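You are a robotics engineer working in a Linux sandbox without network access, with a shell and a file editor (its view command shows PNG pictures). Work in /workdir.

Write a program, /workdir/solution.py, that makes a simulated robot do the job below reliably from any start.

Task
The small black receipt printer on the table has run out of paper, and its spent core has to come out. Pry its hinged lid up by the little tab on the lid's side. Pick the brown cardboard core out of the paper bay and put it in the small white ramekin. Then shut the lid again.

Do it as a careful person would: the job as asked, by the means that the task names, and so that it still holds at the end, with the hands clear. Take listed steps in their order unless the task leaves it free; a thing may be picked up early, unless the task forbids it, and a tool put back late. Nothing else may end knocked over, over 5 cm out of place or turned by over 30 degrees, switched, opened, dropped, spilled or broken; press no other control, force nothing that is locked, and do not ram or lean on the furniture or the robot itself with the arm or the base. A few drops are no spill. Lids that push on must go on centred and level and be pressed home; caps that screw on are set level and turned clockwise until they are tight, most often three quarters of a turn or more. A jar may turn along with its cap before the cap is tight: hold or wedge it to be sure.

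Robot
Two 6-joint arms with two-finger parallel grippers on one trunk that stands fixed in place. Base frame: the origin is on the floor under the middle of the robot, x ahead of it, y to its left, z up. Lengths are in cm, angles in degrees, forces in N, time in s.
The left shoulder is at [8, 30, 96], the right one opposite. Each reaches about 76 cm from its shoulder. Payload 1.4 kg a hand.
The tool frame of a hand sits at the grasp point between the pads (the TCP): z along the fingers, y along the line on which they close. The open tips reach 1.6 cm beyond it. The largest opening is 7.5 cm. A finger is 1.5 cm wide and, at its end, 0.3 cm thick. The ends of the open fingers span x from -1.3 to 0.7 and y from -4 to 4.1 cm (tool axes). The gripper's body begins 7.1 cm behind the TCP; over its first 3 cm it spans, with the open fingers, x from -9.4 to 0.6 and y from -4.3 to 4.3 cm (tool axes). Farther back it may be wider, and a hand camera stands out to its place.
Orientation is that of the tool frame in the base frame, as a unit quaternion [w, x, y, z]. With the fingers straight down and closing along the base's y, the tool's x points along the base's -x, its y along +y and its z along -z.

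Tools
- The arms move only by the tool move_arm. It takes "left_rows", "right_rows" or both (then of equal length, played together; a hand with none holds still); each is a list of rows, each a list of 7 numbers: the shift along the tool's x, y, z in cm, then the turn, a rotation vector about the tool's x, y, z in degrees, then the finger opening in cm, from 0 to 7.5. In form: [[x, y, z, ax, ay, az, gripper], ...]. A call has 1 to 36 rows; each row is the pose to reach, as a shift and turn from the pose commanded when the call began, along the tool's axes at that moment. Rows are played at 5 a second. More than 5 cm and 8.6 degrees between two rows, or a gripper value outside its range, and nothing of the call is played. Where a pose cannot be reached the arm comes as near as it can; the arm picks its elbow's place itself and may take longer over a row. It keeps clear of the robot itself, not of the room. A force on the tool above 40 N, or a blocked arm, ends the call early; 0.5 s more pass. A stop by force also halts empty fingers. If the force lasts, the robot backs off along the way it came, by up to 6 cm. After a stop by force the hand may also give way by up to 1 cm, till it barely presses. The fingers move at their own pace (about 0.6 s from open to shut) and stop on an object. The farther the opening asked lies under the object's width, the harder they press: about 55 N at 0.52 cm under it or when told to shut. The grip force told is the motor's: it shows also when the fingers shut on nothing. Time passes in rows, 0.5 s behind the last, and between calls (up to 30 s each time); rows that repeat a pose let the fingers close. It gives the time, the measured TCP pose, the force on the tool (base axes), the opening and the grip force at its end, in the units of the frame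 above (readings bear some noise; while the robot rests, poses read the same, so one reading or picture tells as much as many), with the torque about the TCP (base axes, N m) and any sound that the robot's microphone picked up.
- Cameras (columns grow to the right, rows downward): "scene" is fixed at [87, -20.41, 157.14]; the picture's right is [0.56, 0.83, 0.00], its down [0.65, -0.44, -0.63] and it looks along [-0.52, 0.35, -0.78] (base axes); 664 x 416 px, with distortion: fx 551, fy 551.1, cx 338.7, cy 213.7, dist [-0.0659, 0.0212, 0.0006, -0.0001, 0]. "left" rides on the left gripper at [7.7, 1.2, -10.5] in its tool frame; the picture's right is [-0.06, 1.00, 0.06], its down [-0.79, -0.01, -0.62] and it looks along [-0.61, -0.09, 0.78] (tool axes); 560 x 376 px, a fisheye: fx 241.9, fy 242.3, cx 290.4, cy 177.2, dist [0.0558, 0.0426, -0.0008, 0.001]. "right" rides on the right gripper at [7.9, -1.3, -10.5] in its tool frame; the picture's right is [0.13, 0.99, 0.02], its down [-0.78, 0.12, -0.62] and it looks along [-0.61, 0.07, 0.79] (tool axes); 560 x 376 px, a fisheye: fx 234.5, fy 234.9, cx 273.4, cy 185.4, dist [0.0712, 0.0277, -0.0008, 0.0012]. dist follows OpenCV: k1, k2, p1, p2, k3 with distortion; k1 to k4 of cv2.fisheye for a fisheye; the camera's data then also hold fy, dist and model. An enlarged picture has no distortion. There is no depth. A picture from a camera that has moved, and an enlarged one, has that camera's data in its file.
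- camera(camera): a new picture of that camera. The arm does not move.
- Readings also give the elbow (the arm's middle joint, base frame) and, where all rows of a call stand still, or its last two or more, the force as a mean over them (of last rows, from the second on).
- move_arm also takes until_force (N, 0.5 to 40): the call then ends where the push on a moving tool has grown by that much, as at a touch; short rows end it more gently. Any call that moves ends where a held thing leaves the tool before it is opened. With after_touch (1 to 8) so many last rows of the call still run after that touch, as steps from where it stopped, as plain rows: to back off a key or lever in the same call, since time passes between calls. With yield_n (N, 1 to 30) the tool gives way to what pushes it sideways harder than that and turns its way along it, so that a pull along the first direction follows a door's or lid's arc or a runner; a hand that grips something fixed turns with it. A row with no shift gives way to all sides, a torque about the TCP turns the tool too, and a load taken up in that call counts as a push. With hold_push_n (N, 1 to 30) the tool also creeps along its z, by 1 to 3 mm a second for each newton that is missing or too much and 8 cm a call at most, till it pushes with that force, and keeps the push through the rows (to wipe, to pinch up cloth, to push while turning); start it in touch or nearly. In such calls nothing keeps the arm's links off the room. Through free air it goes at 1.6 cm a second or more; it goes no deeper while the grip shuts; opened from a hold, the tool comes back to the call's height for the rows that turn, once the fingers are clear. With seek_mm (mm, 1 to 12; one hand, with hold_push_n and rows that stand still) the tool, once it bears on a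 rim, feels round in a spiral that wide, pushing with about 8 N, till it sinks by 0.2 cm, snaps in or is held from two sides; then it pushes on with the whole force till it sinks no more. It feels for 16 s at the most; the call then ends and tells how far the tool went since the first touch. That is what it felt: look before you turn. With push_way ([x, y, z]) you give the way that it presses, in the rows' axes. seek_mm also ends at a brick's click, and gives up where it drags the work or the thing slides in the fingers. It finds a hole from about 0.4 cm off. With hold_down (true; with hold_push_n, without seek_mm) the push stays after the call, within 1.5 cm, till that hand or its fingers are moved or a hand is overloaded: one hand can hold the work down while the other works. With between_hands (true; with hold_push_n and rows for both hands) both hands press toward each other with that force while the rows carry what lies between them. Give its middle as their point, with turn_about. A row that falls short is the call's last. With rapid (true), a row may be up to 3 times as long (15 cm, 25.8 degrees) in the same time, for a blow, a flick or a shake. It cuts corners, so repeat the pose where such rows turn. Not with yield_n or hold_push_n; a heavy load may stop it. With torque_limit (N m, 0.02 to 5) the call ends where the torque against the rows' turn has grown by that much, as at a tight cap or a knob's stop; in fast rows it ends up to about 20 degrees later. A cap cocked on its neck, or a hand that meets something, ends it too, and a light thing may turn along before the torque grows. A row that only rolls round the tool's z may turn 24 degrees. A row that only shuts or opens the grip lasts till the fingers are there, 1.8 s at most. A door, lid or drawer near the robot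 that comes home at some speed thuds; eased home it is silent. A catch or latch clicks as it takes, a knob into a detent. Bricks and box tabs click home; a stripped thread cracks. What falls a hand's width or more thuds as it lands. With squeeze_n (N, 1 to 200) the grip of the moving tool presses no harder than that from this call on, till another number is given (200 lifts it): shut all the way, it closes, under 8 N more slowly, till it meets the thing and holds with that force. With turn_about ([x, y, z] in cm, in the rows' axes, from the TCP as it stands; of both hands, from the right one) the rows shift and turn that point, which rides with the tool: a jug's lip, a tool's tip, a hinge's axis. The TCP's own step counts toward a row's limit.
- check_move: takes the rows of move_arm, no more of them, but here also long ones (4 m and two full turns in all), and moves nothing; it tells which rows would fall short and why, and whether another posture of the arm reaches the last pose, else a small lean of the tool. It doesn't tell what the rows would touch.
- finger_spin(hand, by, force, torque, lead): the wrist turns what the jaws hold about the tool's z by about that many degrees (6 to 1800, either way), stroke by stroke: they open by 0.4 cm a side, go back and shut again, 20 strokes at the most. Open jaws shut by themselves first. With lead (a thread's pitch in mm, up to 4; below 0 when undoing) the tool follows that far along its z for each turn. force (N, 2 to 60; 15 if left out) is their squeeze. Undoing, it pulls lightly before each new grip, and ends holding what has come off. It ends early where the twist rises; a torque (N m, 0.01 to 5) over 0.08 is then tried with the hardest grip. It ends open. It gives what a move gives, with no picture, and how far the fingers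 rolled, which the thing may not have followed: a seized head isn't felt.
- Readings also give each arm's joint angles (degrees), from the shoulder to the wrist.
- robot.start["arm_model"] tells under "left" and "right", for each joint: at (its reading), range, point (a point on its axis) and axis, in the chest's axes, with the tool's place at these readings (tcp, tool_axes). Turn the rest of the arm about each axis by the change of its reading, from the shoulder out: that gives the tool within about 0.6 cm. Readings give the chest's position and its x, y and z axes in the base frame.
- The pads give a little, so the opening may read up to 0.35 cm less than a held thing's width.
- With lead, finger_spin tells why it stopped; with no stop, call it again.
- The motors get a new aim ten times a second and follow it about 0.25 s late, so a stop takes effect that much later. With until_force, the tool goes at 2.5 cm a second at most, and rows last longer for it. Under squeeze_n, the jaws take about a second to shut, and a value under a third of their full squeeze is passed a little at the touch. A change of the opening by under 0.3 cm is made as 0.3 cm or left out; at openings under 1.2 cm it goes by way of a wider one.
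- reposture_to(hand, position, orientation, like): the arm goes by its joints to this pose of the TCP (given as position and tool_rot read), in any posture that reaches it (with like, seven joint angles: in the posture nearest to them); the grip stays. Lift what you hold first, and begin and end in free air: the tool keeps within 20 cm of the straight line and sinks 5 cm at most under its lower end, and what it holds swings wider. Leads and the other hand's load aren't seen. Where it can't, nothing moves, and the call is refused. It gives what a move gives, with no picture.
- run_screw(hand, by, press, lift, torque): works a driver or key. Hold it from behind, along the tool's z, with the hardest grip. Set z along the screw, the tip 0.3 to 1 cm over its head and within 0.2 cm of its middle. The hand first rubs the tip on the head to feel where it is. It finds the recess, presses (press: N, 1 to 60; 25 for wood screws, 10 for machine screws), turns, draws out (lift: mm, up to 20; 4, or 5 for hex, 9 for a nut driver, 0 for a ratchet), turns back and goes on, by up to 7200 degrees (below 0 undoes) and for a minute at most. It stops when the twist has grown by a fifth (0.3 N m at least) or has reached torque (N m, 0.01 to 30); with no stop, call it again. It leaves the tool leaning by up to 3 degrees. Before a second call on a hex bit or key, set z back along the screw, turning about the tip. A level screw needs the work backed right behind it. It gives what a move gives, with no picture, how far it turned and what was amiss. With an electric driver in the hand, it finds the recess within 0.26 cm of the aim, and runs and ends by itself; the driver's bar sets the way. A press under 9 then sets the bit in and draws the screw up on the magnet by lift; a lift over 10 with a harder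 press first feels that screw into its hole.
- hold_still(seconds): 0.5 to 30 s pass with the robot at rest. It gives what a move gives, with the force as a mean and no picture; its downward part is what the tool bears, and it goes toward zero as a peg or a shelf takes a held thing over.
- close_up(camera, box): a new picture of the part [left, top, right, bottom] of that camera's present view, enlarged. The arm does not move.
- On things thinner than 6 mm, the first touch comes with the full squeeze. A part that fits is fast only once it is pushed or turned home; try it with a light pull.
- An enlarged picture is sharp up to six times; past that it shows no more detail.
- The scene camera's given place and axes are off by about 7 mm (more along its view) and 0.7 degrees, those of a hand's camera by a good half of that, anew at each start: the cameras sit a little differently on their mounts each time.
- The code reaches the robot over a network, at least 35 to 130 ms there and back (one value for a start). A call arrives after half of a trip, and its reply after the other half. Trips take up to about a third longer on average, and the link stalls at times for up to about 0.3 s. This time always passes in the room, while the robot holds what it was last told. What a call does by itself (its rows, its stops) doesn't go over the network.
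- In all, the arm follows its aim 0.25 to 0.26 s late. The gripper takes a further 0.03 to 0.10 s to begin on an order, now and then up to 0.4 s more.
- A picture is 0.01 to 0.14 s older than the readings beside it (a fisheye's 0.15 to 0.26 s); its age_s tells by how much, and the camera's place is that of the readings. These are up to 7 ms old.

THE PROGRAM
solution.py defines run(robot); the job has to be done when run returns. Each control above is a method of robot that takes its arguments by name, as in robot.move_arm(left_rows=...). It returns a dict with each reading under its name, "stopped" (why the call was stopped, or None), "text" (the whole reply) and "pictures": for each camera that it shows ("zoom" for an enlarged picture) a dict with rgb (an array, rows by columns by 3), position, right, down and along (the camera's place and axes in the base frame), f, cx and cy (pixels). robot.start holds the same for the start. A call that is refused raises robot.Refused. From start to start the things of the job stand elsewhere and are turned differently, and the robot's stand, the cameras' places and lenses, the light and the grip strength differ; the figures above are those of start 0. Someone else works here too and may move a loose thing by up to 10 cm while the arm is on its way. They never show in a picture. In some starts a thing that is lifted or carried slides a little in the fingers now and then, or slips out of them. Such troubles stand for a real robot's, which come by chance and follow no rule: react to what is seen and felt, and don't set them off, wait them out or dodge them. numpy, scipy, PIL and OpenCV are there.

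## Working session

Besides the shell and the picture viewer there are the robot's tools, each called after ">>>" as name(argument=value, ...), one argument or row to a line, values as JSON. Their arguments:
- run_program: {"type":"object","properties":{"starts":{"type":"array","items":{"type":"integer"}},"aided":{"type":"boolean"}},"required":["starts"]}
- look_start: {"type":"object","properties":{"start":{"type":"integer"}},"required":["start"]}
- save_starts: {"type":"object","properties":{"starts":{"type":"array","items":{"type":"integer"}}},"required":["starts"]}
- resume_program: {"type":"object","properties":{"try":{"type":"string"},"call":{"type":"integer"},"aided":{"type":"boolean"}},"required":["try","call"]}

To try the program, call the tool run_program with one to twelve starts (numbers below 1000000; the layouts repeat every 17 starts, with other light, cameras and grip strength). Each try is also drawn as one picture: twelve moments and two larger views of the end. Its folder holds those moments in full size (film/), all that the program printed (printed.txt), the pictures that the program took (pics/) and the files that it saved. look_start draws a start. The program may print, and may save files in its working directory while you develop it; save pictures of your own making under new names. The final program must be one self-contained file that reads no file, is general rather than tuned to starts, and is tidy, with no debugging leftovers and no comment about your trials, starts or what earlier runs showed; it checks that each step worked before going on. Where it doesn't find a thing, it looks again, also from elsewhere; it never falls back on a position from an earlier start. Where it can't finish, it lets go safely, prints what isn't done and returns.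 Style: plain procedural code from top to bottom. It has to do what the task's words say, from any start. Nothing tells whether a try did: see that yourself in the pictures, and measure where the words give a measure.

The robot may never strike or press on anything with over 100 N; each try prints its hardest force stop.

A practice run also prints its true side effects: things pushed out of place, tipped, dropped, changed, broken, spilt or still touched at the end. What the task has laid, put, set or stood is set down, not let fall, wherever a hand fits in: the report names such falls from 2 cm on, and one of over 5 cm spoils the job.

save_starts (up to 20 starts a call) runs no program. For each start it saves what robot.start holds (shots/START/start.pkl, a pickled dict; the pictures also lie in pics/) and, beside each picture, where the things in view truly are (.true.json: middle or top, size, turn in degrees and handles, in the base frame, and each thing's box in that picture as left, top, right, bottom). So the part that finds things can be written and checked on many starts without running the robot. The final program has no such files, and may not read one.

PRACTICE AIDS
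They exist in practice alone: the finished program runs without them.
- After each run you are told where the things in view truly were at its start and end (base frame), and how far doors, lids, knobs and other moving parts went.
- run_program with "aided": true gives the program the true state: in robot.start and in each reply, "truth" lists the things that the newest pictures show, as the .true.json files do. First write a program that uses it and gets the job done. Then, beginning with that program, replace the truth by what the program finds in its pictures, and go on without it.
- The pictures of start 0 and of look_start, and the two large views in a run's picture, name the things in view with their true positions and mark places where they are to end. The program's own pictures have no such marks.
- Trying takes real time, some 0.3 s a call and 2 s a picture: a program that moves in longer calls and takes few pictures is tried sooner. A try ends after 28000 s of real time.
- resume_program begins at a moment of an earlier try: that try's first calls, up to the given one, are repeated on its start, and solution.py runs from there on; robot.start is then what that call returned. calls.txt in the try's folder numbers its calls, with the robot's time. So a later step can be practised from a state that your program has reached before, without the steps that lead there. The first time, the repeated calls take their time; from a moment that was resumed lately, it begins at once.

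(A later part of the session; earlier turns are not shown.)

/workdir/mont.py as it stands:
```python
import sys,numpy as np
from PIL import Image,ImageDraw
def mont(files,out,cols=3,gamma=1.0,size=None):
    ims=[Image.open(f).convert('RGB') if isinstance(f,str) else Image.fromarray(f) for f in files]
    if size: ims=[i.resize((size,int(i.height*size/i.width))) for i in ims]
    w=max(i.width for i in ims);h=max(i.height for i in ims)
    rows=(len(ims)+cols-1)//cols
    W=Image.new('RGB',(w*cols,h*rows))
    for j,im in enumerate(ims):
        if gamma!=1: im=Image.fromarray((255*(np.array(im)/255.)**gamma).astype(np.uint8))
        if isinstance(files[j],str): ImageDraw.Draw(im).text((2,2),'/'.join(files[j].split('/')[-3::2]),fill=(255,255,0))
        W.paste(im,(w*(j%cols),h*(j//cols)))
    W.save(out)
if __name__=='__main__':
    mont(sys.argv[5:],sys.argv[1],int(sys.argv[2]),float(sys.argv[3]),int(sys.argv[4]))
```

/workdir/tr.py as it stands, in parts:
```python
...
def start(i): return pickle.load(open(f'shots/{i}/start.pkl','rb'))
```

```bash
cd /workdir && cat src/x5.py dev.py fake.py t12.py t13.py; ls runs
```

```text
import pickle
np.set_printoptions(precision=2,suppress=True,linewidth=200)
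LOG=[]
def tr(w):
    d={t['name']:t for t in w['reply'].get('truth',[])}
    p=d.get('receipt printer',{});c=d.get('spent roll core',{})
    return (p.get('centre'),p.get('yaw'),p.get('tilt'),d.get('receipt printer lid',{}).get('now'),c.get('centre'),c.get('tilt'))
def zoom(w,p,half):
    pic=w['robot'].start['pictures']['scene']
    d=np.array(p)-pic['position'];z=d@pic['along']
    u,v=pic['cx']+pic['f']*(d@pic['right'])/z, pic['cy']+pic['f']*(d@pic['down'])/z
    h=min(200,half*pic['f']/z)
    u=np.clip(u,h*1.6,664-h*1.6);v=np.clip(v,h,416-h)
    w['robot'].close_up(camera='scene',box=[float(x) for x in (u-1.6*h,v-h,u+1.6*h,v+h)])
def place(w,p,lid=None):
    s=w['printer']['state'].copy()
    if lid is not None: s[4]=lid
    o,a=printer_frame(s,lid is not None);return o+a@p
def keep(w,tag,views):
    LOG.append((tag,[{k:v[k] for k in ('picture','read','pose','play')}|{'hand':v['source']['hand'],'gap':v['source']['gap']} for v in views],w['reply'].get('truth'),w['printer']['state'].copy()))
    pickle.dump(({k:v for k,v in w.items() if k!='robot'},LOG),open('log.pkl','wb'))
def run(robot):
    w={'robot':robot,'printer':{'state':None,'tint':(-.33,-.33,-.33),'glare':.8},'ramekin':{'state':None,'tint':(.33,.33,.33),'glare':.3,'taper':.9,'lip':.4}}
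    for h in HANDS: w[h]=read_arm(robot.start,h)
    for h in HANDS: reposture(w,w[h],PARK)
    find_things(w);pr=w['printer'];print(pr['state'],pr['score'],w['ramekin']['state'],tr(w))
    L,R=w['left'],w['right'];yaw=pr['state'][3]
    TIP=np.array([.5,3.78,1.45])
    ch=ways(yaw+np.arange(20,86,5),(-5,0,5,10),(-90,))
    _,q,m=plan(w,[L],ch,[(place(w,[-10,-2,10.3]),TIP,WIDE,0),(place(w,[-6.3,-.2,10.3]),TIP,WIDE,0)],((ch[:,0]-yaw-50)/40)**2+(ch[:,1]/15)**2)
    print('pry',q[1],m,bearing(chain(L,q[1])[1][:,2])-yaw)
    travel(w,L,q[0]);settle(w,L,q[0]);keep(w,'standoff',[look(w,'left')]);settle(w,L,q[1],pace=1)
    o,a=printer_frame(pr['state']);loc=lambda p:(p-o)@a
    print('tip',loc(tool_point(L,TIP)))
    END=np.array([.3,0,1.6])
    ch=ways(bearing(o-R['points'][0])+np.arange(-40,41,10),range(40,91,10),(-90,-60,-30,0,30,60,90))
    _,q2,m=plan(w,[R],ch,[(place(w,[-2,-6,z]),END,1.5,15) for z in (15,11.7)],((ch[:,1]-90)/40)**2)
    print('hold',q2[1],m,chain(R,q2[1])[1][:,2])
    travel(w,R,q2[0],1.5);settle(w,R,q2[1],pace=1);rest=R['read']
    print('hold',loc(tool_point(R,END)))
    push(w,R,rest,END,-14*UP,pace=1)
    print('hold',loc(tool_point(R,END)),w['reply']['right_force'],tr(w))
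    zoom(w,place(w,[-3,0,10]),12)
    rest=solve(L,tool_pose(L)[0]+[0,0,11.05-loc(tool_point(L,TIP))[2]],tool_pose(L)[1],posture(L))[0];rest-=misreading(L,rest)
    for F in np.arange(2,28,1.5):
        push(w,L,rest,TIP,F*UP+1*a[:,0],pace=1.5)
        t=loc(tool_point(L,TIP))
        print(F,t,w['reply']['stopped'],tr(w)[:4],[(k,w['reply'][k]) for k in w['reply'] if 'sound' in k or 'hear' in k])
        if t[2]>12.5: break
    zoom(w,place(w,[-3,0,12]),14)
    p,r=tool_pose(L);go(w,L,solve(L,p-5*a[:,0],r,posture(L))[0],dwell=1)
    go(w,R,q2[0]);watch(w,R,place(w,[0,0,13]),32,40)
    V=[look(w,h) for h in HANDS];s=pr['state'].copy()
    c=search(w,V,pr,[(*s[:4],l) for l in range(0,96,3)],grid(1,1),2);c2=fit(w,V,pr,[1,1,.01,3,5]);keep(w,'popped',V)
    print('popped',c,c2,pr['state'],tr(w))
    lid=pr['state'][4];A=np.linspace(lid,92,7)
    ch=ways(yaw+np.arange(20,111,5),(-20,-10,0,10,20),(-90,-75))
    st=[(place(w,[-9.5,-.5,9.8],lid),TIP,WIDE,lid),(place(w,[-6.4,-.5,9.8],lid),TIP,WIDE,lid)]+[(place(w,[-6.4,-.5,10.9],l),TIP,WIDE,l) for l in A]
    _,q,m=plan(w,[L],ch,st,((ch[:,0]-yaw-50)/40)**2+(ch[:,1]/25)**2+((ch[:,2]+90)/40)**2,sway=25);print('arc',m,q[-1],[round(bearing(chain(L,x)[1][:,2])-yaw) for x in q])
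    n=np.argmax(np.r_[m,0]<.3)
    if n>2:
        travel(w,L,q[0]);settle(w,L,q[1],pace=1);go(w,L,q[2:n],pace=1)
        print('arc end',tool_pose(L)[0]-chain(L,q[n-1])[0],tr(w));zoom(w,place(w,[-3,3,14]),14)
        p,r=tool_pose(L);go(w,L,solve(L,p-4*a[:,0]-4*r[:,2],r,posture(L))[0],dwell=1)
    travel(w,R,PARK)
    for arm in (L,R):
        watch(w,arm,place(w,[0,3,9]),22,60);keep(w,'bay',[look(w,arm['hand'])]);travel(w,arm,PARK)
    zoom(w,place(w,[0,3,10]),10);print(tr(w))
import pickle,sys,time,glob
from tr import *
from mont import mont
for f in sorted(glob.glob('/workdir/src/[a-w]_*.py')): exec(compile(open(f).read(),f,'exec'))
np.set_printoptions(precision=2,suppress=True,linewidth=220)
S8=[0,1,19,3,21,22,23,41,8,9,27,28]
def mkworld(s):
    w={h:read_arm(s,h) for h in HANDS}
    p=s['pictures']['scene']
    w['scene']={'eye':np.array(p['position']),'eye_axes':picture_axes(p),'mount':np.zeros(6)}
    return w
def load8(i):
    s,V=pickle.load(open(f'runs/008_start{i}/views.pkl','rb'))
    w=mkworld(s);views=[]
    for v in V:
        for h in HANDS: w[h]['read']=v['read'][h]
        views.append(make_view(w[v['camera']],v['picture']))
    return w,views
def tstate(i):
    t=truth(i if i<35 or i in(37,41) else i%17);p=t['receipt printer'];r=t['ramekin']
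    return np.array(p['centre'][:2]+[p['foot_top_z'][0],p['yaw'],0.]),np.array(r['centre'][:2]+[r['foot_top_z'][0],0,0,r['size'][2],r['size'][0]/2])
def draw(w,v,things,z=2,reach=None,gamma=.7,crop=None):
    im=(255*(v['picture']['rgb']/255.)**gamma*(.6+.4*v['clear'][...,None])).astype(np.uint8)
    im=cv2.resize(im,None,fx=z,fy=z,interpolation=cv2.INTER_CUBIC);A=[]
    for t in things:
        _,P,N=trace(w,v,t)
        for p in project(v,P): cv2.circle(im,tuple(np.round((p+.5)*z-.5).astype(int).tolist()),1,(0,255,0),-1);A.append(p)
        if reach:
            for p in edge_term(w,v,t,reach)[1][4]: cv2.circle(im,tuple(np.round((p+.5)*z-.5).astype(int).tolist()),1,(255,0,0),-1)
    if crop and A:
        c=(np.min(A,0)+np.max(A,0))/2*z
        im=cv2.getRectSubPix(im,crop,tuple(np.round(c)+.5))
    return im
def loadlog(d):
    w,L=pickle.load(open(f'runs/{d}/log.pkl','rb'));O=[]
    for tag,vs,tru,st in L:
        V=[]
        for v in vs:
            a=w[v['hand']];a['gap']=v['gap'];u=make_view(a,v['picture']);u['read']=v['read'];u['pose']=camera_pose(u);V.append(u)
        O.append((tag,V,{t['name']:t for t in tru or []},st))
    return w,O
"a dry robot: kinematics only, for checking plans"
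from dev import *
def fakeworld(i):
    s=start(i);w=mkworld(s);tp,tr=tstate(i)
    w['printer']={'state':tp,'tint':(-.33,-.33,-.33),'glare':.8};w['ramekin']={'state':tr,'tint':(.33,.33,.33),'glare':.3,'taper':.9,'lip':.4}
    for h in HANDS: w[h]['read']=PARK.copy()
    return w
def place(w,p,lid=None):
    s=w['printer']['state'].copy()
    if lid is not None: s[4]=lid
    o,a=printer_frame(s,lid is not None);return o+a@p
def hd(arm,q,yaw=0):
    r=chain(arm,q)[1];return (round(bearing(r[:,2])-yaw),round(np.degrees(np.arcsin(-r[2,2]))),round(np.degrees(np.arctan2(r[2,1],-r[2,0]))))
from fake import *
for i in range(17):
    w=fakeworld(i);L,R=w['left'],w['right'];pr=w['printer'];yaw=pr['state'][3];t=time.time();o,a=printer_frame(pr['state'])
    TIP=np.array([.5,3.78,1.45])
    ch=ways(yaw+np.arange(20,86,5),(-5,0,5,10),(-90,))
    _,q,m=plan(w,[L],ch,[(place(w,[-10,-2,10.3]),TIP,WIDE,0),(place(w,[-6.3,-.2,10.3]),TIP,WIDE,0)],((ch[:,0]-yaw-50)/40)**2+(ch[:,1]/15)**2)
    L['read']=q[1]
    END=np.array([.3,0,1.6])
    ch=ways(bearing(o-R['points'][0])+np.arange(-40,41,10),range(40,91,10),(-90,-60,-30,0,30,60,90))
    _,q2,m2=plan(w,[R],ch,[(place(w,[-2,-6,z]),END,1.5,15) for z in (15,11.7)],((ch[:,1]-90)/40)**2)
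    lid=30;A=np.linspace(lid,92,7)
    ch=ways(yaw+np.arange(20,111,5),(-20,-10,0,10,20),(-90,-75))
    st=[(place(w,[-9.5,-.5,9.8],lid),TIP,WIDE,lid),(place(w,[-6.4,-.5,9.8],lid),TIP,WIDE,lid)]+[(place(w,[-6.4,-.5,10.9],l),TIP,WIDE,l) for l in A]
    _,q3,m3=plan(w,[L],ch,st,sway=25)
    print(i,yaw,hd(L,q[1],yaw),q[1].round(),m,hd(R,q2[1]),m2,m3,hd(L,q3[1],yaw),hd(L,q3[-1],yaw),'%.1f'%(time.time()-t))
from dev import *
ims=[]
for i,lid in ((31,95),(7,91.2),(2,84.8),(11,0)):
    w,O=loadlog(f'009_start{i}');print(i,w['left']['offset'],w['right']['offset'])
    if not lid: continue
    V=[o[1][0] for o in O if o[0]=='bay'];pr=w['printer'];pr['state']=O[0][3].copy();pr['state'][4]=lid
    tp,_=tstate(i);tp[4]=lid
    print(fit(w,V,pr,[1,1,1,3,5]),pr['state']-tp)
    c=O[-1][2]['spent roll core'];tc=np.r_[c['centre'][:2],c['foot_top_z'][0],0,0,c['size'][2],c['size'][0]/2]
    for tint in ((.33,.33,.33),(1,0,-.6),(1,0,-1)):
        core={'state':None,'tint':tint,'glare':0,'taper':1,'lip':0}
        o,a=printer_frame(pr['state'])
        s=search(w,V,core,[(*(o+a@[0,3,1]),0,0,7.7,1.1)],grid(5,.33),3)
        print(tint,s,fit(w,V,core,[1,1,.05,.1,.1,.5,.1]),core['state']-tc,tc)
    ims+=[draw(w,v,[pr,core],2,2,crop=(640,480)) for v in V]
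mont(ims,'v/m.png',3)
002_start11
002_start14
002_start7
004_start31
005_start28
005_start31
006_start28
006_start3
006_start31
007_start14
008_start0
008_start1
008_start19
008_start21
008_start22
008_start23
008_start27
008_start28
008_start3
008_start41
008_start8
008_start9
009_start11
009_start2
009_start31
009_start7
010_start11
011_start11
```

```bash
cd /workdir && cat tr.py mont.py; cat runs/009_start11/printed.txt; cat runs/009_start7/printed.txt; cat runs/009_start7/calls.txt | tail -50 | cut -c1-200; cat shots/0/pics/*scene.true.json | head -c 4000
```

```text
import json,pickle,numpy as np
def truth(i):
    d={}
    for c in ('scene','left','right'):
        for t in json.load(open(f'shots/{i}/pics/000_{c}.true.json'))['things']:
            d.setdefault(t['name'],t)
    return d
def start(i): return pickle.load(open(f'shots/{i}/start.pkl','rb'))
import sys,numpy as np
from PIL import Image,ImageDraw
def mont(files,out,cols=3,gamma=1.0,size=None):
    ims=[Image.open(f).convert('RGB') if isinstance(f,str) else Image.fromarray(f) for f in files]
    if size: ims=[i.resize((size,int(i.height*size/i.width))) for i in ims]
    w=max(i.width for i in ims);h=max(i.height for i in ims)
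    rows=(len(ims)+cols-1)//cols
    W=Image.new('RGB',(w*cols,h*rows))
    for j,im in enumerate(ims):
        if gamma!=1: im=Image.fromarray((255*(np.array(im)/255.)**gamma).astype(np.uint8))
        if isinstance(files[j],str): ImageDraw.Draw(im).text((2,2),'/'.join(files[j].split('/')[-3::2]),fill=(255,255,0))
        W.paste(im,(w*(j%cols),h*(j//cols)))
    W.save(out)
if __name__=='__main__':
    mont(sys.argv[5:],sys.argv[1],int(sys.argv[2]),float(sys.argv[3]),int(sys.argv[4]))
[ 61.67  -0.92  75.46 -48.69   0.65] 0.3861890744420735 [48.05  7.91 75.45  0.   -0.    3.94  3.92] (None, None, None, -0.0, None, None)
pry [ 33.93  50.24 112.47 -66.17 130.06  94.22] [1.24 1.42] 54.999999999999986
tip [-6.46 -0.07 10.07]
hold [23.11 48.54 60.29 51.22 88.48 85.81] [2.44 1.81] [ 0.3   0.16 -0.94]
hold [-1.9  -6.02 11.99]
hold [-1.89 -6.4  11.49] [-4.7, -2.3, 13.3] ([61.8, -0.8, 81.4], -49.0, 0, -0.0, None, None)
2.0 [-6.43  0.03 10.84] None ([61.8, -0.8, 81.4], -49.0, 0, 0.0) []
3.5 [-6.41  0.02 10.9 ] None ([61.8, -0.8, 81.4], -49.0, 0, 0.0) []
5.0 [-6.46  0.12 10.87] None ([61.8, -0.8, 81.4], -49.0, 0, 0.1) []
6.5 [-6.4   0.13 10.98] None ([61.8, -0.8, 81.4], -49.0, 0, 0.1) []
8.0 [-6.41  0.16 11.03] None ([61.8, -0.8, 81.4], -49.0, 0, 0.1) []
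9.5 [-6.41  0.16 11.02] None ([61.8, -0.8, 81.5], -49.0, 0, 0.1) []
11.0 [-6.42  0.16 10.98] None ([61.8, -0.8, 81.5], -49.0, 0, 0.1) []
12.5 [-6.42  0.16 10.98] None ([61.8, -0.8, 81.5], -49.0, 0, 0.1) []
14.0 [-6.42  0.16 10.98] None ([61.8, -0.8, 81.5], -49.0, 0, 0.1) []
15.5 [-6.42  0.16 10.98] None ([61.8, -0.8, 81.5], -49.0, 0, 0.1) []
17.0 [-6.42  0.16 10.98] None ([61.8, -0.8, 81.5], -49.0, 0, 0.1) []
18.5 [-6.42  0.16 10.98] None ([61.8, -0.8, 81.5], -49.0, 0, 0.1) []
20.0 [-6.42  0.16 10.98] None ([61.8, -0.8, 81.5], -49.0, 0, 0.1) []
21.5 [-6.42  0.16 10.98] None ([61.8, -0.8, 81.5], -49.0, 0, 0.1) []
23.0 [-6.42  0.16 10.98] None ([61.8, -0.8, 81.5], -49.0, 0, 0.1) []
24.5 [-6.42  0.16 10.98] None ([61.8, -0.8, 81.5], -49.0, 0, 0.1) []
26.0 [-6.42  0.16 10.98] None ([61.8, -0.8, 81.5], -49.0, 0, 0.1) []
27.5 [-6.42  0.16 10.98] None ([61.8, -0.8, 81.5], -49.0, 0, 0.1) []
popped 0.25999115300118225 0.31992219964091523 [ 61.43  -0.78  75.46 -47.77  -0.39] ([61.5, -0.7, 81.4], -47.0, 0, -0.0, None, None)
arc [1.85 2.05 1.6  1.87 2.04 2.24 1.76 1.63 2.44] [ 11.61  38.97  97.57 -36.46  83.03  88.76] [45, 40, 35, 30, 30, 30, 30, 30, 30]
arc end [-0.03 -0.41  0.11] ([61.6, -0.7, 81.4], -47.0, 0, -0.0, None, None)
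([61.6, -0.7, 81.4], -47.0, 0, -0.0, None, None)
[  56.31   -6.57   74.23 -130.3     0.12] 0.3794286816920627 [64.08 10.04 74.23 -0.   -0.    3.93  3.76] ([56.4, -6.5, 80.3], -130.0, 0, -0.0, None, None)
pry [ 13.18  75.65  63.12 -48.77  27.88  89.99] [1.8  1.74] 55.0
tip [-6.38 -0.18 10.34]
hold [ 30.15  52.53  54.78  56.13 101.37  93.52] [1.93 2.04] [ 0.34 -0.03 -0.94]
hold [-2.08 -5.85 12.19]
hold [-1.68 -5.82 11.9 ] [4.8, 2.6, 15.9] ([56.4, -6.5, 80.3], -130.0, 0, -0.0, None, None)
2.0 [-6.26 -0.12 11.04] None ([56.4, -6.5, 80.3], -130.0, 0, 0.0) []
3.5 [-6.25 -0.12 11.14] None ([56.4, -6.5, 80.3], -130.0, 0, 0.0) []
5.0 [-6.25 -0.12 11.14] None ([56.4, -6.5, 80.3], -130.0, 0, 0.0) []
6.5 [-6.27 -0.09 11.26] None ([56.4, -6.5, 80.3], -130.0, 0, 0.1) []
8.0 [-6.28 -0.07 11.38] None ([56.4, -6.5, 80.3], -130.0, 0, 0.1) []
9.5 [-6.27 -0.08 11.4 ] None ([56.4, -6.5, 80.3], -130.0, 0, 0.1) []
11.0 [-6.29 -0.05 11.42] None ([56.4, -6.5, 80.3], -130.0, 0, 0.1) []
12.5 [-6.28 -0.05 11.55] None ([56.4, -6.5, 80.3], -130.0, 0, 0.1) []
14.0 [-6.3  -0.04 11.55] None ([56.4, -6.5, 80.3], -130.0, 0, 0.1) []
15.5 [-6.29 -0.03 11.71] None ([56.4, -6.5, 80.3], -130.0, 0, 0.2) []
17.0 [-6.29 -0.03 11.73] None ([56.4, -6.5, 80.3], -130.0, 0, 0.2) []
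18.5 [-6.9   1.38 25.08] None ([56.4, -6.5, 80.3], -130.0, 0, 43.7) []
popped 0.351505794252958 0.3648255796792333 [  56.41   -6.46   74.23 -130.57   43.1 ] ([56.4, -6.5, 80.3], -130.0, 0, 43.7, [58.7, -8.5, 79.3], 0)
arc [1.8  2.22 2.24 1.7  2.02 2.22 2.32 2.33 1.51] [ 20.03  74.19  42.17 -26.36  54.73  90.  ] [55, 55, 55, 55, 60, 65, 70, 75, 75]
arc end [0.16 0.32 0.13] ([56.4, -6.6, 80.3], -130.0, 0, 91.2, [58.7, -8.5, 79.3], 0)
([56.4, -6.6, 80.3], -130.0, 0, 91.2, [58.7, -8.5, 79.3], 0)
32 38.8 s move_arm
33 53.8 s move_arm
34 55.9 s move_arm
35 56.7 s move_arm
36 57.4 s move_arm
37 57.5 s camera
38 59.0 s move_arm
39 59.9 s move_arm
40 60.7 s move_arm
41 61.5 s move_arm
42 66.5 s move_arm
43 67.9 s move_arm
44 68.7 s move_arm
45 69.4 s move_arm
46 70.2 s move_arm
47 72.5 s move_arm
48 72.6 s close_up
49 73.5 s move_arm
50 74.3 s move_arm
51 75.1 s move_arm
52 75.8 s move_arm
53 76.6 s move_arm
54 77.3 s move_arm
55 78.1 s move_arm
56 78.9 s move_arm
57 79.6 s move_arm
58 80.4 s move_arm
59 81.2 s move_arm
60 81.9 s move_arm
61 82.0 s close_up
62 83.3 s move_arm
63 84.9 s move_arm
64 88.6 s move_arm
65 88.6 s camera
66 88.7 s camera
67 92.2 s move_arm
68 93.5 s move_arm
69 94.3 s move_arm
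70 95.0 s move_arm
71 98.4 s move_arm
72 98.4 s close_up
73 99.8 s move_arm
74 103.8 s move_arm
75 107.9 s move_arm
76 107.9 s camera
77 112.9 s move_arm
78 117.3 s move_arm
79 117.3 s camera
80 121.3 s move_arm
81 121.4 s close_up
{"time_s": 0.0, "things": [{"name": "receipt printer lid", "centre": [63.5, 0.2, 85.7], "handles": [[56.3, 3.1, 86.0]], "moves": "turns", "axis": [-0.64, 0.77, 0.0], "pivot": [68.1, 4.0, 84.9], "now": -0.0, "shut_open": [0.0, 95.0], "box": [315, 306, 417, 418]}, {"name": "ramekin", "centre": [42.4, 5.0, 76.9], "size": [8.5, 8.5, 4.5], "yaw": 175.0, "tilt": 0, "foot_top_z": [74.6, 79.2], "box": [290, 244, 340, 298]}, {"name": "napkin", "centre": [25.1, 12.1, 74.7], "corners": [[35.5, 7.9, 74.7], [23.4, 23.4, 74.7], [14.9, 16.6, 74.7], [27.1, 1.1, 74.7]], "top_z": 74.8, "own_corners": [[23.4, 23.4, 74.7], [14.9, 16.6, 74.7], [27.1, 1.1, 74.7], [35.5, 7.9, 74.7]], "lies_open": 1.0, "box": [252, 156, 340, 243]}, {"name": "receipt printer feed button", "centre": [54.0, -7.7, 81.6], "handles": [[53.8, -7.8, 81.6]], "moves": "slides", "axis": [0.77, 0.64, 0.0], "now": -0.0, "shut_open": [0.0, 0.2]}, {"name": "receipt printer", "centre": [61.1, -1.8, 80.6], "size": [12.5, 18.0, 11.8], "yaw": -50.0, "tilt": 0, "foot_top_z": [74.6, 86.5], "box": [269, 303, 400, 432]}, {"name": "napkin", "centre": [67.3, 42.7, 74.7], "corners": [[77.7, 38.5, 74.7], [65.5, 54.0, 74.7], [57.1, 47.2, 74.7], [69.3, 31.7, 74.7]], "top_z": 74.7, "own_corners": [[65.5, 54.0, 74.7], [57.1, 47.2, 74.7], [69.3, 31.7, 74.7], [77.7, 38.5, 74.7]], "lies_open": 1.0, "box": [536, 223, 605, 330]}, {"name": "fork", "centre": [68.4, 44.0, 74.9], "size": [2.4, 19.5, 0.4], "yaw": -138.0, "tilt": 0, "foot_top_z": [74.7, 75.1], "box": [575, 229, 591, 323]}, {"name": "table lantern", "centre":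 [77.4, 18.4, 81.3], "size": [6.2, 6.2, 13.4], "yaw": -140.0, "tilt": 0, "foot_top_z": [74.6, 88.0], "box": [494, 341, 564, 418]}]}
```

```bash
cd /workdir && ls runs/009_start7 runs/009_start7/pics runs/009_start7/film; cat runs/010_start11/printed.txt; cat runs/011_start11/printed.txt; cat src/x6.py
```

```text
runs/009_start7:
calls.txt
film
film.png
log.pkl
pics
printed.txt
solution.py

runs/009_start7/film:
00_0s.png
01_13s.png
02_20s.png
03_34s.png
04_54s.png
05_59s.png
06_73s.png
07_78s.png
08_89s.png
09_100s.png
10_108s.png
11_121s.png

runs/009_start7/pics:
000_left.json
000_left.png
000_right.json
000_right.png
000_scene.json
000_scene.png
004_left.json
004_left.png
007_left.json
007_left.png
009_left.json
009_left.png
011_left.json
011_left.png
014_left.json
014_left.png
016_left.json
016_left.png
018_left.json
018_left.png
022_right.json
022_right.png
024_right.json
024_right.png
027_right.json
027_right.png
029_right.json
029_right.png
031_right.json
031_right.png
034_right.json
034_right.png
036_right.json
036_right.png
044_left.json
044_left.png
058_zoom.json
058_zoom.png
072_zoom.json
072_zoom.png
078_left.json
078_left.png
079_right.json
079_right.png
086_zoom.json
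086_zoom.png
092_left.json
092_left.png
096_right.json
096_right.png
098_zoom.json
098_zoom.png
Traceback (most recent call last):
  File "solution.py", line 701, in run
    q=np.array(q0,float);reposture(w,a,q)
                         ~~~~~~~~~^^^^^^^
  File "solution.py", line 538, in reposture
    take_reply(world, world["robot"].reposture_to(
                      ~~~~~~~~~~~~~~~~~~~~~~~~~~~^
Refused: it found no way there; nothing moved
3 -74 [-0.3 -0.6  0.1  0.8 -0.3  0.1] None []
3 -78 [-0.3 -0.5  0.1  0.5 -0.2  0.1] None []
3 -81 [-0.2 -0.4  0.2  0.8 -0.1  0.1] None []
3 -84 [-0.2 -0.3  0.1  1.6 -0.1  0. ] None []
3 -87 [ 0.  -0.4  0.2  4.5  0.1  0.1] None []
back [ 0.  -0.3  0.  -0.6 -0.2 -0.2]
3 -78 [-0.2 -0.2 -0.4  0.9  0.1  0.1] None []
3 -81 [-0.2 -0.2 -0.2  0.8  0.2  0.1] None []
3 -84 [ 0.  -0.2 -0.2  0.7  0.2  0. ] None []
3 -87 [-0.2 -0.2 -0.2  2.9  0.   0.1] None []
back [-0.2 -0.2 -0.1 -0.5 -0.3 -0.2]
3 80 [-0.1  0.2 -0.3 -0.1  0.  -0.1] None []
3 87 [ 0.   0.5 -0.8  0.1  0.2 -0.1] None []
back [-0.1  0.4 -0.7  0.6  0.   0.2]
5 110 [-0.3 -0.1 -0.2  0.3 -0.2 -0.3] None []
5 117 [-0.3 -0.1 -0.3  0.2 -0.1 -0.5] None []
back [-0.1 -0.1 -0.2  0.2  0.   0.4]
2 28 [ 0.1 -0.5  0.9 -0.7  0.2  0. ] None []
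2 20 [ 0.2 -1.6  4.2 -2.6  0.2  0. ] None []
back [-0.1 -0.3  0.2 -0.5 -0.1 -0.1]
4 15 [-0.2 -0.5  0.4 -0.1  0.2  0. ] None []
4 6 [-0.2 -0.4 -0.5  2.2  0.3 -1.3] None []
back [-0.2 -0.4  0.2  0.  -0.5  0.1]

np.set_printoptions(precision=2,suppress=True,linewidth=200)
def extra(r): return [l for l in r['text'].split('\n') if not l.startswith(('left','right','clock','chest'))]
def run(robot):
    w={'robot':robot}
    for h in HANDS: w[h]=read_arm(robot.start,h)
    for h in HANDS: reposture(w,w[h],PARK)
    a=w['left']
    for q0,j,ends in (([20,20,110,-60,130,90],3,(-74,-78,-81,-84,-87)),([20,20,110,-60,70,90],3,(-78,-81,-84,-87)),([20,20,60,60,90,90],3,(80,87)),([20,20,60,30,90,90],5,(110,117)),([20,40,50,0,90,0],2,(28,20)),([0,20,60,0,40,0],4,(15,6))):
        q=np.array(q0,float);drive(w,a,[PARK]);reposture(w,a,PARK);drive(w,a,[q])
        for e in ends:
            q=q.copy();q[j]=e;drive(w,a,[q]);print(j,e,a['read']-q,w['reply']['stopped'],extra(w['reply']))
        drive(w,a,[np.array(q0,float)]);print('back',a['read']-q0)
```

```bash
cd /workdir && python3 mont.py v/m.png 3 0.8 560 runs/009_start7/pics/*zoom.png runs/009_start7/pics/092_left.png runs/009_start7/pics/096_right.png runs/009_start11/pics/*zoom.png; python3 -c "
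from tr import *
s=start(0);print(s['arm_model']['left']['range']); print(s['text'][:1500])"
```

```text
[[-148.0, 173.0], [-88.0, 118.0], [0.0, 0.0], [2.0, 175.0], [-88.0, 88.0], [2.0, 178.0], [-118.0, 118.0]]
clock: 0.0
left_position: [39.79, 29.92, 88.53]
left_tool_rot: [0.002, 0.004, 1.0, 0.003]
left_force: [-0.6, -0.4, 0.5]
left_torque: [0.02, 0.03, 0.02]
left_finger_gap: 7.5
left_finger_force: 0.0
left_joint angles: [0.3, 26.7, 0.0, 93.2, 59.8, 90.3, -0.2]
left_elbow: [19.9, 29.89, 119.6]
right_position: [39.66, -29.95, 88.44]
right_tool_rot: [-0.001, -0.005, 1.0, -0.003]
right_force: [-1.0, 0.9, 0.8]
right_torque: [-0.01, 0.03, -0.03]
right_finger_gap: 7.5
right_finger_force: 0.1
right_joint angles: [0.3, 26.8, 0.0, 93.3, 59.9, 90.4, -0.3]
right_elbow: [19.9, -29.89, 119.6]
chest position: [0.02, -0.02, 95.99]
chest axes: [[1.0, 0.0, 0.0], [0.0, 1.0, 0.0], [0.0, 0.0, 1.0]]
```

View /workdir/v/m.png

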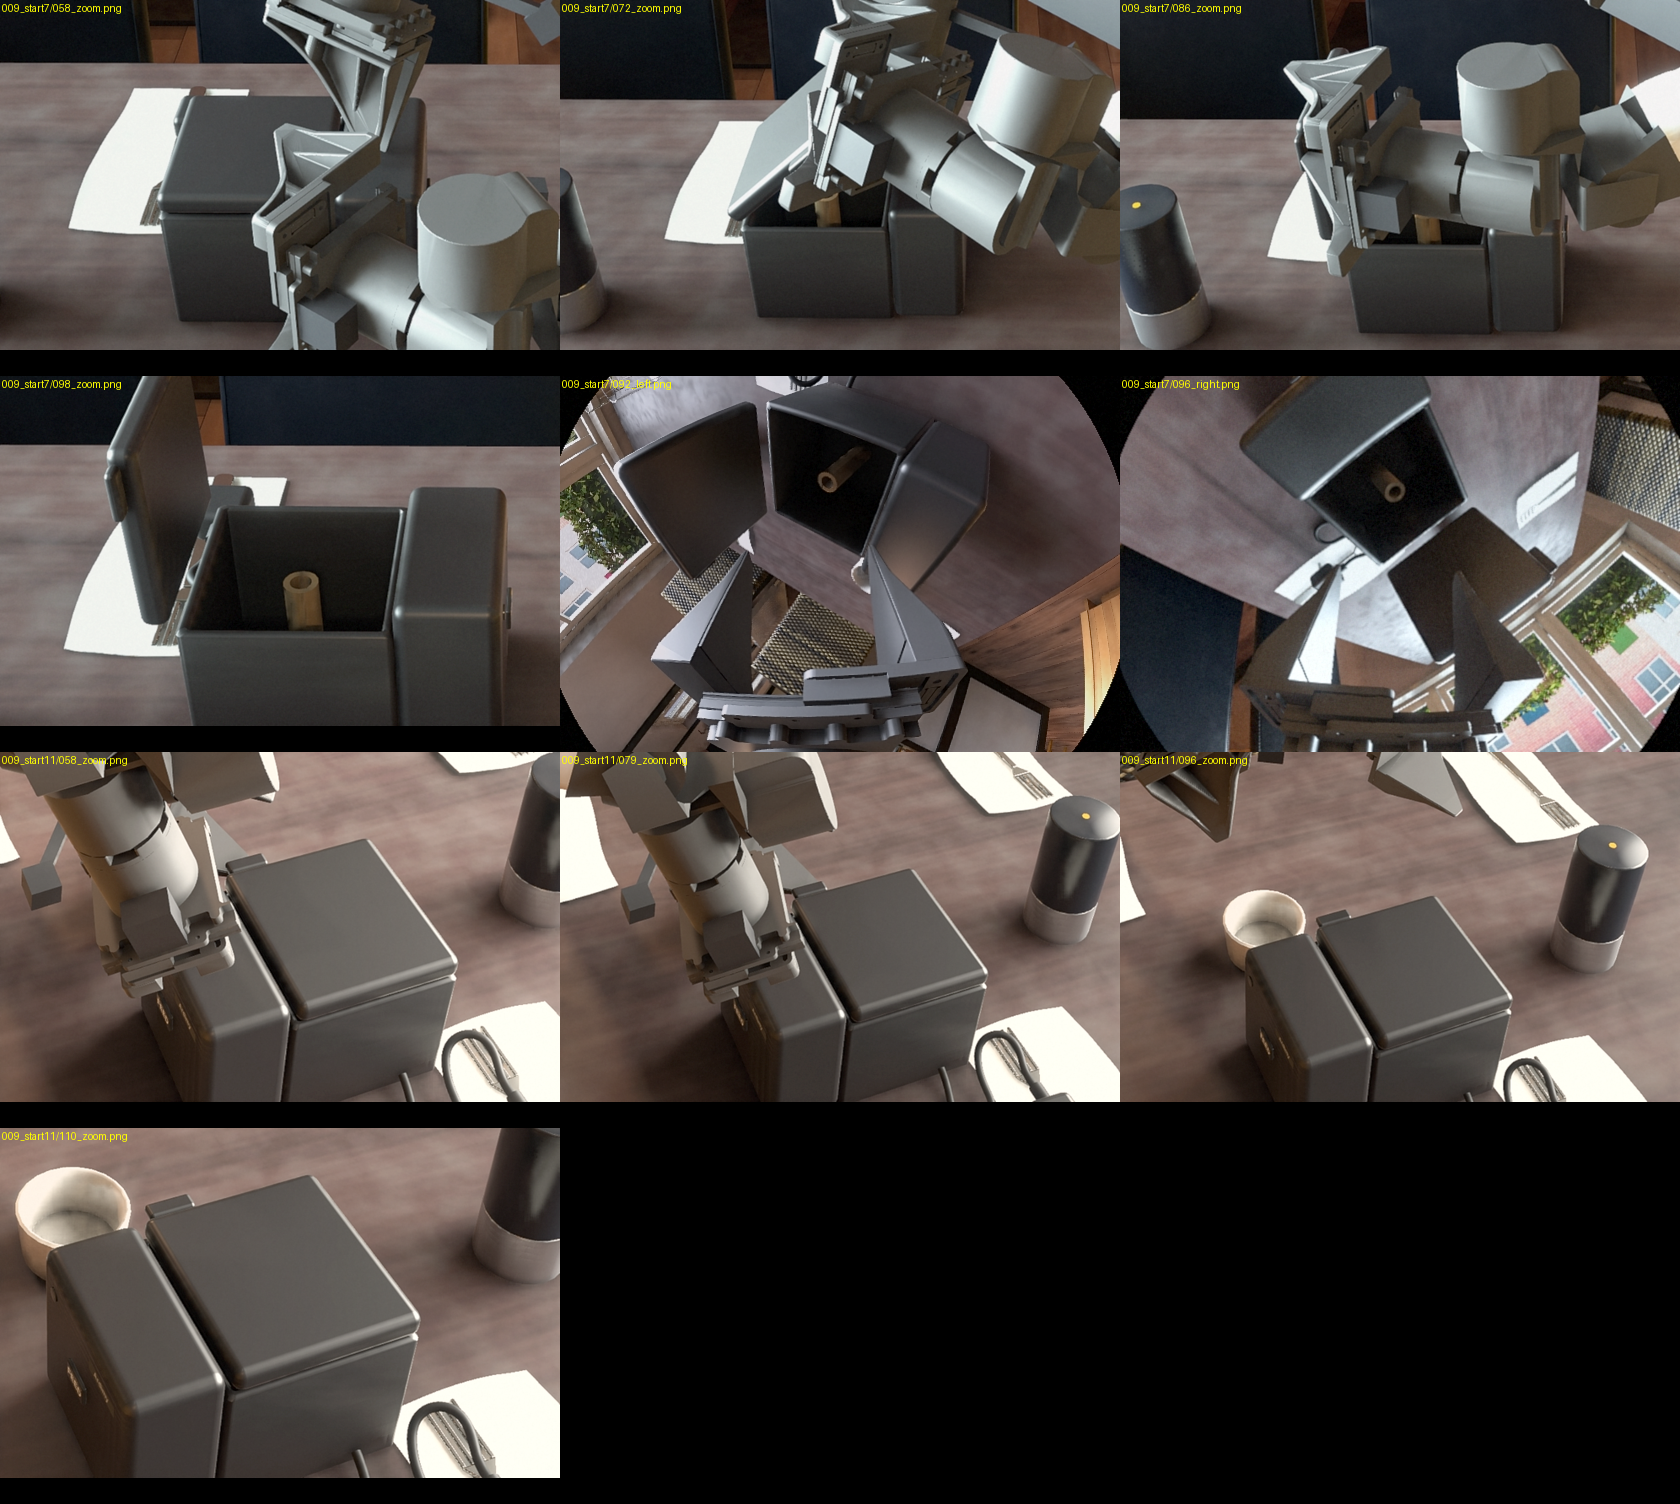

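```bash
cd /workdir && sed -n 44,70p runs/009_start11/calls.txt; cat > solution.py <<'E'
def run(robot):
    print(robot.start['text']); print([k for k in robot.start])
    for rows in ([[0,-1,0,0,0,0,7.5]],[[0,-3,0,0,0,0,7.5]],[[0,1,0,0,0,0,7.5]],[[0,-1,0,2,0,0,7.5]]):
        r=robot.check_move(left_rows=rows);print(rows,{k:v for k,v in r.items()})
E
```

```text
44 67.7 s move_arm
45 68.5 s move_arm
46 69.2 s move_arm
47 71.9 s move_arm
48 71.9 s close_up
49 73.1 s move_arm
50 74.0 s move_arm
51 75.1 s move_arm
52 76.1 s move_arm
53 77.0 s move_arm
54 78.0 s move_arm
55 78.8 s move_arm
56 79.5 s move_arm
57 80.3 s move_arm
58 81.0 s move_arm
59 81.8 s move_arm
60 82.5 s move_arm
61 83.3 s move_arm
62 84.1 s move_arm
63 84.8 s move_arm
64 85.6 s move_arm
65 86.3 s move_arm
66 87.1 s move_arm
67 87.2 s close_up
68 89.9 s move_arm
69 91.5 s move_arm
70 95.3 s move_arm
```

>>> resume_program(
  try="009_start11",
  call=60,
  aided=true,
)

```text
start 11: the program ran to its end; ended at 83 s after 4 calls; force stops 0; side effects: printer is still touched; printer lid is still touched; picture: runs/012_start11/film.png
truly, at the start (base frame, cm): receipt printer lid middle [64.1, 1.3, 86.5], turned to -0.0 degrees (shut 0.0, open 95.0); ramekin middle [48.2, 8.0, 77.5], turned -53.0 degrees; napkin middle [25.5, 11.9, 75.6], its own corners [[23.3, 23.2, 75.6], [15.1, 16.2, 75.6], [27.7, 1.0, 75.6], [36.0, 8.1, 75.6]], 100% lying open; receipt printer feed button middle [54.9, -7.0, 82.5], slid to -0.0 (shut 0.0, open 0.2); napkin middle [66.7, 43.8, 75.6], its own corners [[64.5, 55.1, 75.6], [56.3, 48.1, 75.6], [68.9, 32.9, 75.6], [77.2, 40.0, 75.6]], 100% lying open; receipt printer middle [61.8, -0.8, 81.4], turned -49.0 degrees; fork middle [67.7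, 45.2, 75.8], turned -136.0 degrees; table lantern middle [77.5, 19.9, 82.2], turned -138.0 degrees
truly, at the end (base frame, cm): receipt printer lid middle [64.1, 1.3, 86.6], turned to 0.1 degrees (shut 0.0, open 95.0); ramekin middle [48.2, 8.0, 77.5], turned -53.0 degrees; receipt printer feed button middle [54.9, -7.0, 82.5], slid to -0.0 (shut 0.0, open 0.2); receipt printer middle [61.8, -0.8, 81.5], turned -49.0 degrees; receipt printer cord middle [74.2, -1.8, 77.3]; receipt printer plug middle [79.9, -4.7, 77.7], turned -141.0 degrees; table lantern middle [77.5, 19.9, 82.2], turned -138.0 degrees; fork middle [80.8, -2.6, 75.8], turned 42.0 degrees; napkin middle [81.4, -1.6, 75.6], its own corners [[83.6, -12.9, 75.6], [91.8, -5.8, 75.6], [79.2, 9.3, 75.6], [70.9, 2.3, 75.5]], 100% lying open; napkin middle [25.5, 11.9, 75.6], its own corners [[23.3, 23.2, 75.6], [15.1, 16.2, 75.6], [27.7, 1.0, 75.6], [36.0, 8.1, 75.6]], 100% lying open; napkin middle [66.7, 43.8, 75.6], its own corners [[64.5, 55.1, 75.6], [56.3, 48.1, 75.6], [68.9, 32.9, 75.6], [77.2, 40.0, 75.6]], 100% lying open; fork middle [67.7, 45.2, 75.8], turned -136.0 degrees
truly, parts that move: receipt printer lid turns from 0 (shut) to 95 (open) degrees: -0 at the start, -0 to 0.1 on the way, 0.1 at the end; receipt printer feed button slides from 0 (shut) to 2 (open) mm: -0 at the start, -0 to -0 on the way, -0 at the end
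3.0, -3.0, -14.0] degrees about the base axes)', 'left hand would fall short': 'row 1 (row 1: the arm would meet the other arm; short by 0.9 cm and 2.0 degrees; no clear posture reaches the last pose from here; it does with the tool turned by [3.0, -3.0, -14.0] degrees about the base axes)', 'truth': [{'name': 'receipt printer lid', 'centre': [64.1, 1.3, 86.6], 'handles': [[56.9, 3.9, 86.9]], 'moves': 'turns', 'axis': [-0.66, 0.75, 0.0], 'pivot': [68.7, 5.2, 85.8], 'now': 0.1, 'shut_open': [0.0, 95.0]}, {'name': 'ramekin', 'centre': [48.2, 8.0, 77.5], 'size': [7.9, 7.9, 4.0], 'yaw': -53.0, 'tilt': 0, 'foot_top_z': [75.5, 79.5]}, {'name': 'receipt printer feed button', 'centre': [54.9, -7.0, 82.5], 'handles': [[54.7, -7.1, 82.5]], 'moves': 'slides', 'axis': [0.75, 0.66, 0.0], 'now': -0.0, 'shut_open': [0.0, 0.2]}, {'name': 'receipt printer', 'centre': [61.8, -0.8, 81.5], 'size': [12.5, 18.0, 11.8], 'yaw': -49.0, 'tilt': 0, 'foot_top_z': [75.5, 87.4]}, {'name': 'receipt printer cord', 'centre': [74.2, -1.8, 77.3], 'corners': [[73.2, -5.6, 75.8], [78.0, -2.3, 78.7], [74.6, 1.8, 79.0], [70.5, -1.6, 76.8]], 'top_z': 79.0}, {'name': 'receipt printer plug', 'centre': [79.9, -4.7, 77.7], 'size': [3.6, 4.0, 4.3], 'yaw': -141.0, 'tilt': 2, 'foot_top_z': [75.5, 80.0]}, {'name': 'table lantern', 'centre': [77.5, 19.9, 82.2], 'size': [6.2, 6.2, 13.4], 'yaw': -138.0, 'tilt': 0, 'foot_top_z': [75.5, 88.9]}, {'name': 'fork', 'centre': [80.8, -2.6, 75.8], 'size': [2.4, 19.5, 0.4], 'yaw': 42.0, 'tilt': 0, 'foot_top_z': [75.6, 76.0]}, {'name': 'napkin', 'centre': [81.4, -1.6, 75.6], 'corners': [[91.8, -5.8, 75.6], [79.2, 9.3, 75.6], [70.9, 2.3, 75.5], [83.6, -12.9, 75.6]], 'top_z': 75.6, 'own_corners': [[83.6, -12.9, 75.6], [91.8, -5.8, 75.6], [79.2, 9.3, 75.6], [70.9, 2.3, 75.5]], 'lies_open':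 1.0}, {'name': 'napkin', 'centre': [25.5, 11.9, 75.6], 'corners': [[36.0, 8.1, 75.6], [23.3, 23.2, 75.6], [15.1, 16.2, 75.6], [27.7, 1.0, 75.6]], 'top_z': 75.6, 'own_corners': [[23.3, 23.2, 75.6], [15.1, 16.2, 75.6], [27.7, 1.0, 75.6], [36.0, 8.1, 75.6]], 'lies_open': 1.0}, {'name': 'napkin', 'centre': [66.7, 43.8, 75.6], 'corners': [[77.2, 40.0, 75.6], [64.5, 55.1, 75.6], [56.3, 48.1, 75.6], [68.9, 32.9, 75.6]], 'top_z': 75.6, 'own_corners': [[64.5, 55.1, 75.6], [56.3, 48.1, 75.6], [68.9, 32.9, 75.6], [77.2, 40.0, 75.6]], 'lies_open': 1.0}, {'name': 'fork', 'centre': [67.7, 45.2, 75.8], 'size': [2.4, 19.5, 0.4], 'yaw': -136.0, 'tilt': 0, 'foot_top_z': [75.6, 76.0]}], 'pictures': {}}
```

```bash
cd /workdir && cut -c1-420 runs/012_start11/printed.txt
```

```text
clock: 82.5
left_position: [58.46, 4.36, 88.33]
left_tool_rot: [-0.508, 0.563, -0.506, 0.41]
left_force: [2.3, 0.0, -11.2]
left_torque: [0.21, 0.2, 0.03]
left_finger_gap: 7.5
left_finger_force: 0.6
left_joint angles: [33.9, 48.4, 0.0, 112.0, -58.9, 132.5, 94.7]
left_elbow: [23.99, 17.9, 113.5]
left hand out of reach, approached as far as the arm can: row 1 (row 1: the arm would meet the other arm; short by 0.9 cm and 2.0 degrees)
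right_position: [54.87, -3.76, 89.26]
right_tool_rot: [0.093, 0.479, 0.856, 0.172]
right_force: [-0.9, -0.9, 15.0]
right_torque: [0.03, 0.02, 0.0]
right_finger_gap: 1.45
right_finger_force: 0.0
right_joint angles: [22.6, 48.1, 0.0, 60.6, 48.9, 86.3, 81.8]
right_elbow: [26.0, -21.68, 113.6]
left joints allow a turn about the tool's z of: [130.0, 0.0]
chest position: [-0.02, -0.0, 96.0]
chest axes: [[1.0, 0.0, 0.0002], [0.0, 1.0, 0.0], [-0.0002, 0.0, 1.0]]
['stopped', 'text', 'clock', 'left_position', 'left_tool_rot', 'left_force', 'left_torque', 'left_finger_gap', 'left_finger_force', 'left_joint angles', 'left_elbow', 'left hand out of reach, approached as far as the arm can', 'right_position', 'right_tool_rot', 'right_force', 'right_torque', 'right_finger_gap', 'right_finger_force', 'right_joint angles', 'right_elbow', "left joints allow a turn about the tool's z of
[[0, -1, 0, 0, 0, 0, 7.5]] {'stopped': None, 'text': 'left hand would fall short: row 1 (row 1: the arm would meet the other arm; short by 1.0 cm and 0.0 degrees; no clear posture reaches the last pose from here; it does with the tool turned by [2.0, -3.0, -14.0] degrees about the base axes)', 'left hand would fall short': 'row 1 (row 1: the arm would meet the other arm; short by 1.0 cm and 0.0 degrees; no clear post
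[[0, -3, 0, 0, 0, 0, 7.5]] {'stopped': None, 'text': 'left hand would fall short: row 1 (row 1: the arm would meet the other arm; short by 3.0 cm and 0.0 degrees; no clear posture reaches the last pose from here; it does with the tool turned by [2.0, -3.0, -14.0] degrees about the base axes)', 'left hand would fall short': 'row 1 (row 1: the arm would meet the other arm; short by 3.0 cm and 0.0 degrees; no clear post
[[0, 1, 0, 0, 0, 0, 7.5]] {'stopped': None, 'text': 'every row is in reach', 'every row is in reach': '', 'truth': [{'name': 'receipt printer lid', 'centre': [64.1, 1.3, 86.6], 'handles': [[56.9, 3.9, 86.9]], 'moves': 'turns', 'axis': [-0.66, 0.75, 0.0], 'pivot': [68.7, 5.2, 85.8], 'now': 0.1, 'shut_open': [0.0, 95.0]}, {'name': 'ramekin', 'centre': [48.2, 8.0, 77.5], 'size': [7.9, 7.9, 4.0], 'yaw': -53.0, 'tilt': 0,
[[0, -1, 0, 2, 0, 0, 7.5]] {'stopped': None, 'text': 'left hand would fall short: row 1 (row 1: the arm would meet the other arm; short by 0.9 cm and 2.0 degrees; no clear posture reaches the last pose from here; it does with the tool turned by [3.0, -3.0, -14.0] degrees about the base axes)', 'left hand would fall short': 'row 1 (row 1: the arm would meet the other arm; short by 0.9 cm and 2.0 degrees; no clear post
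```

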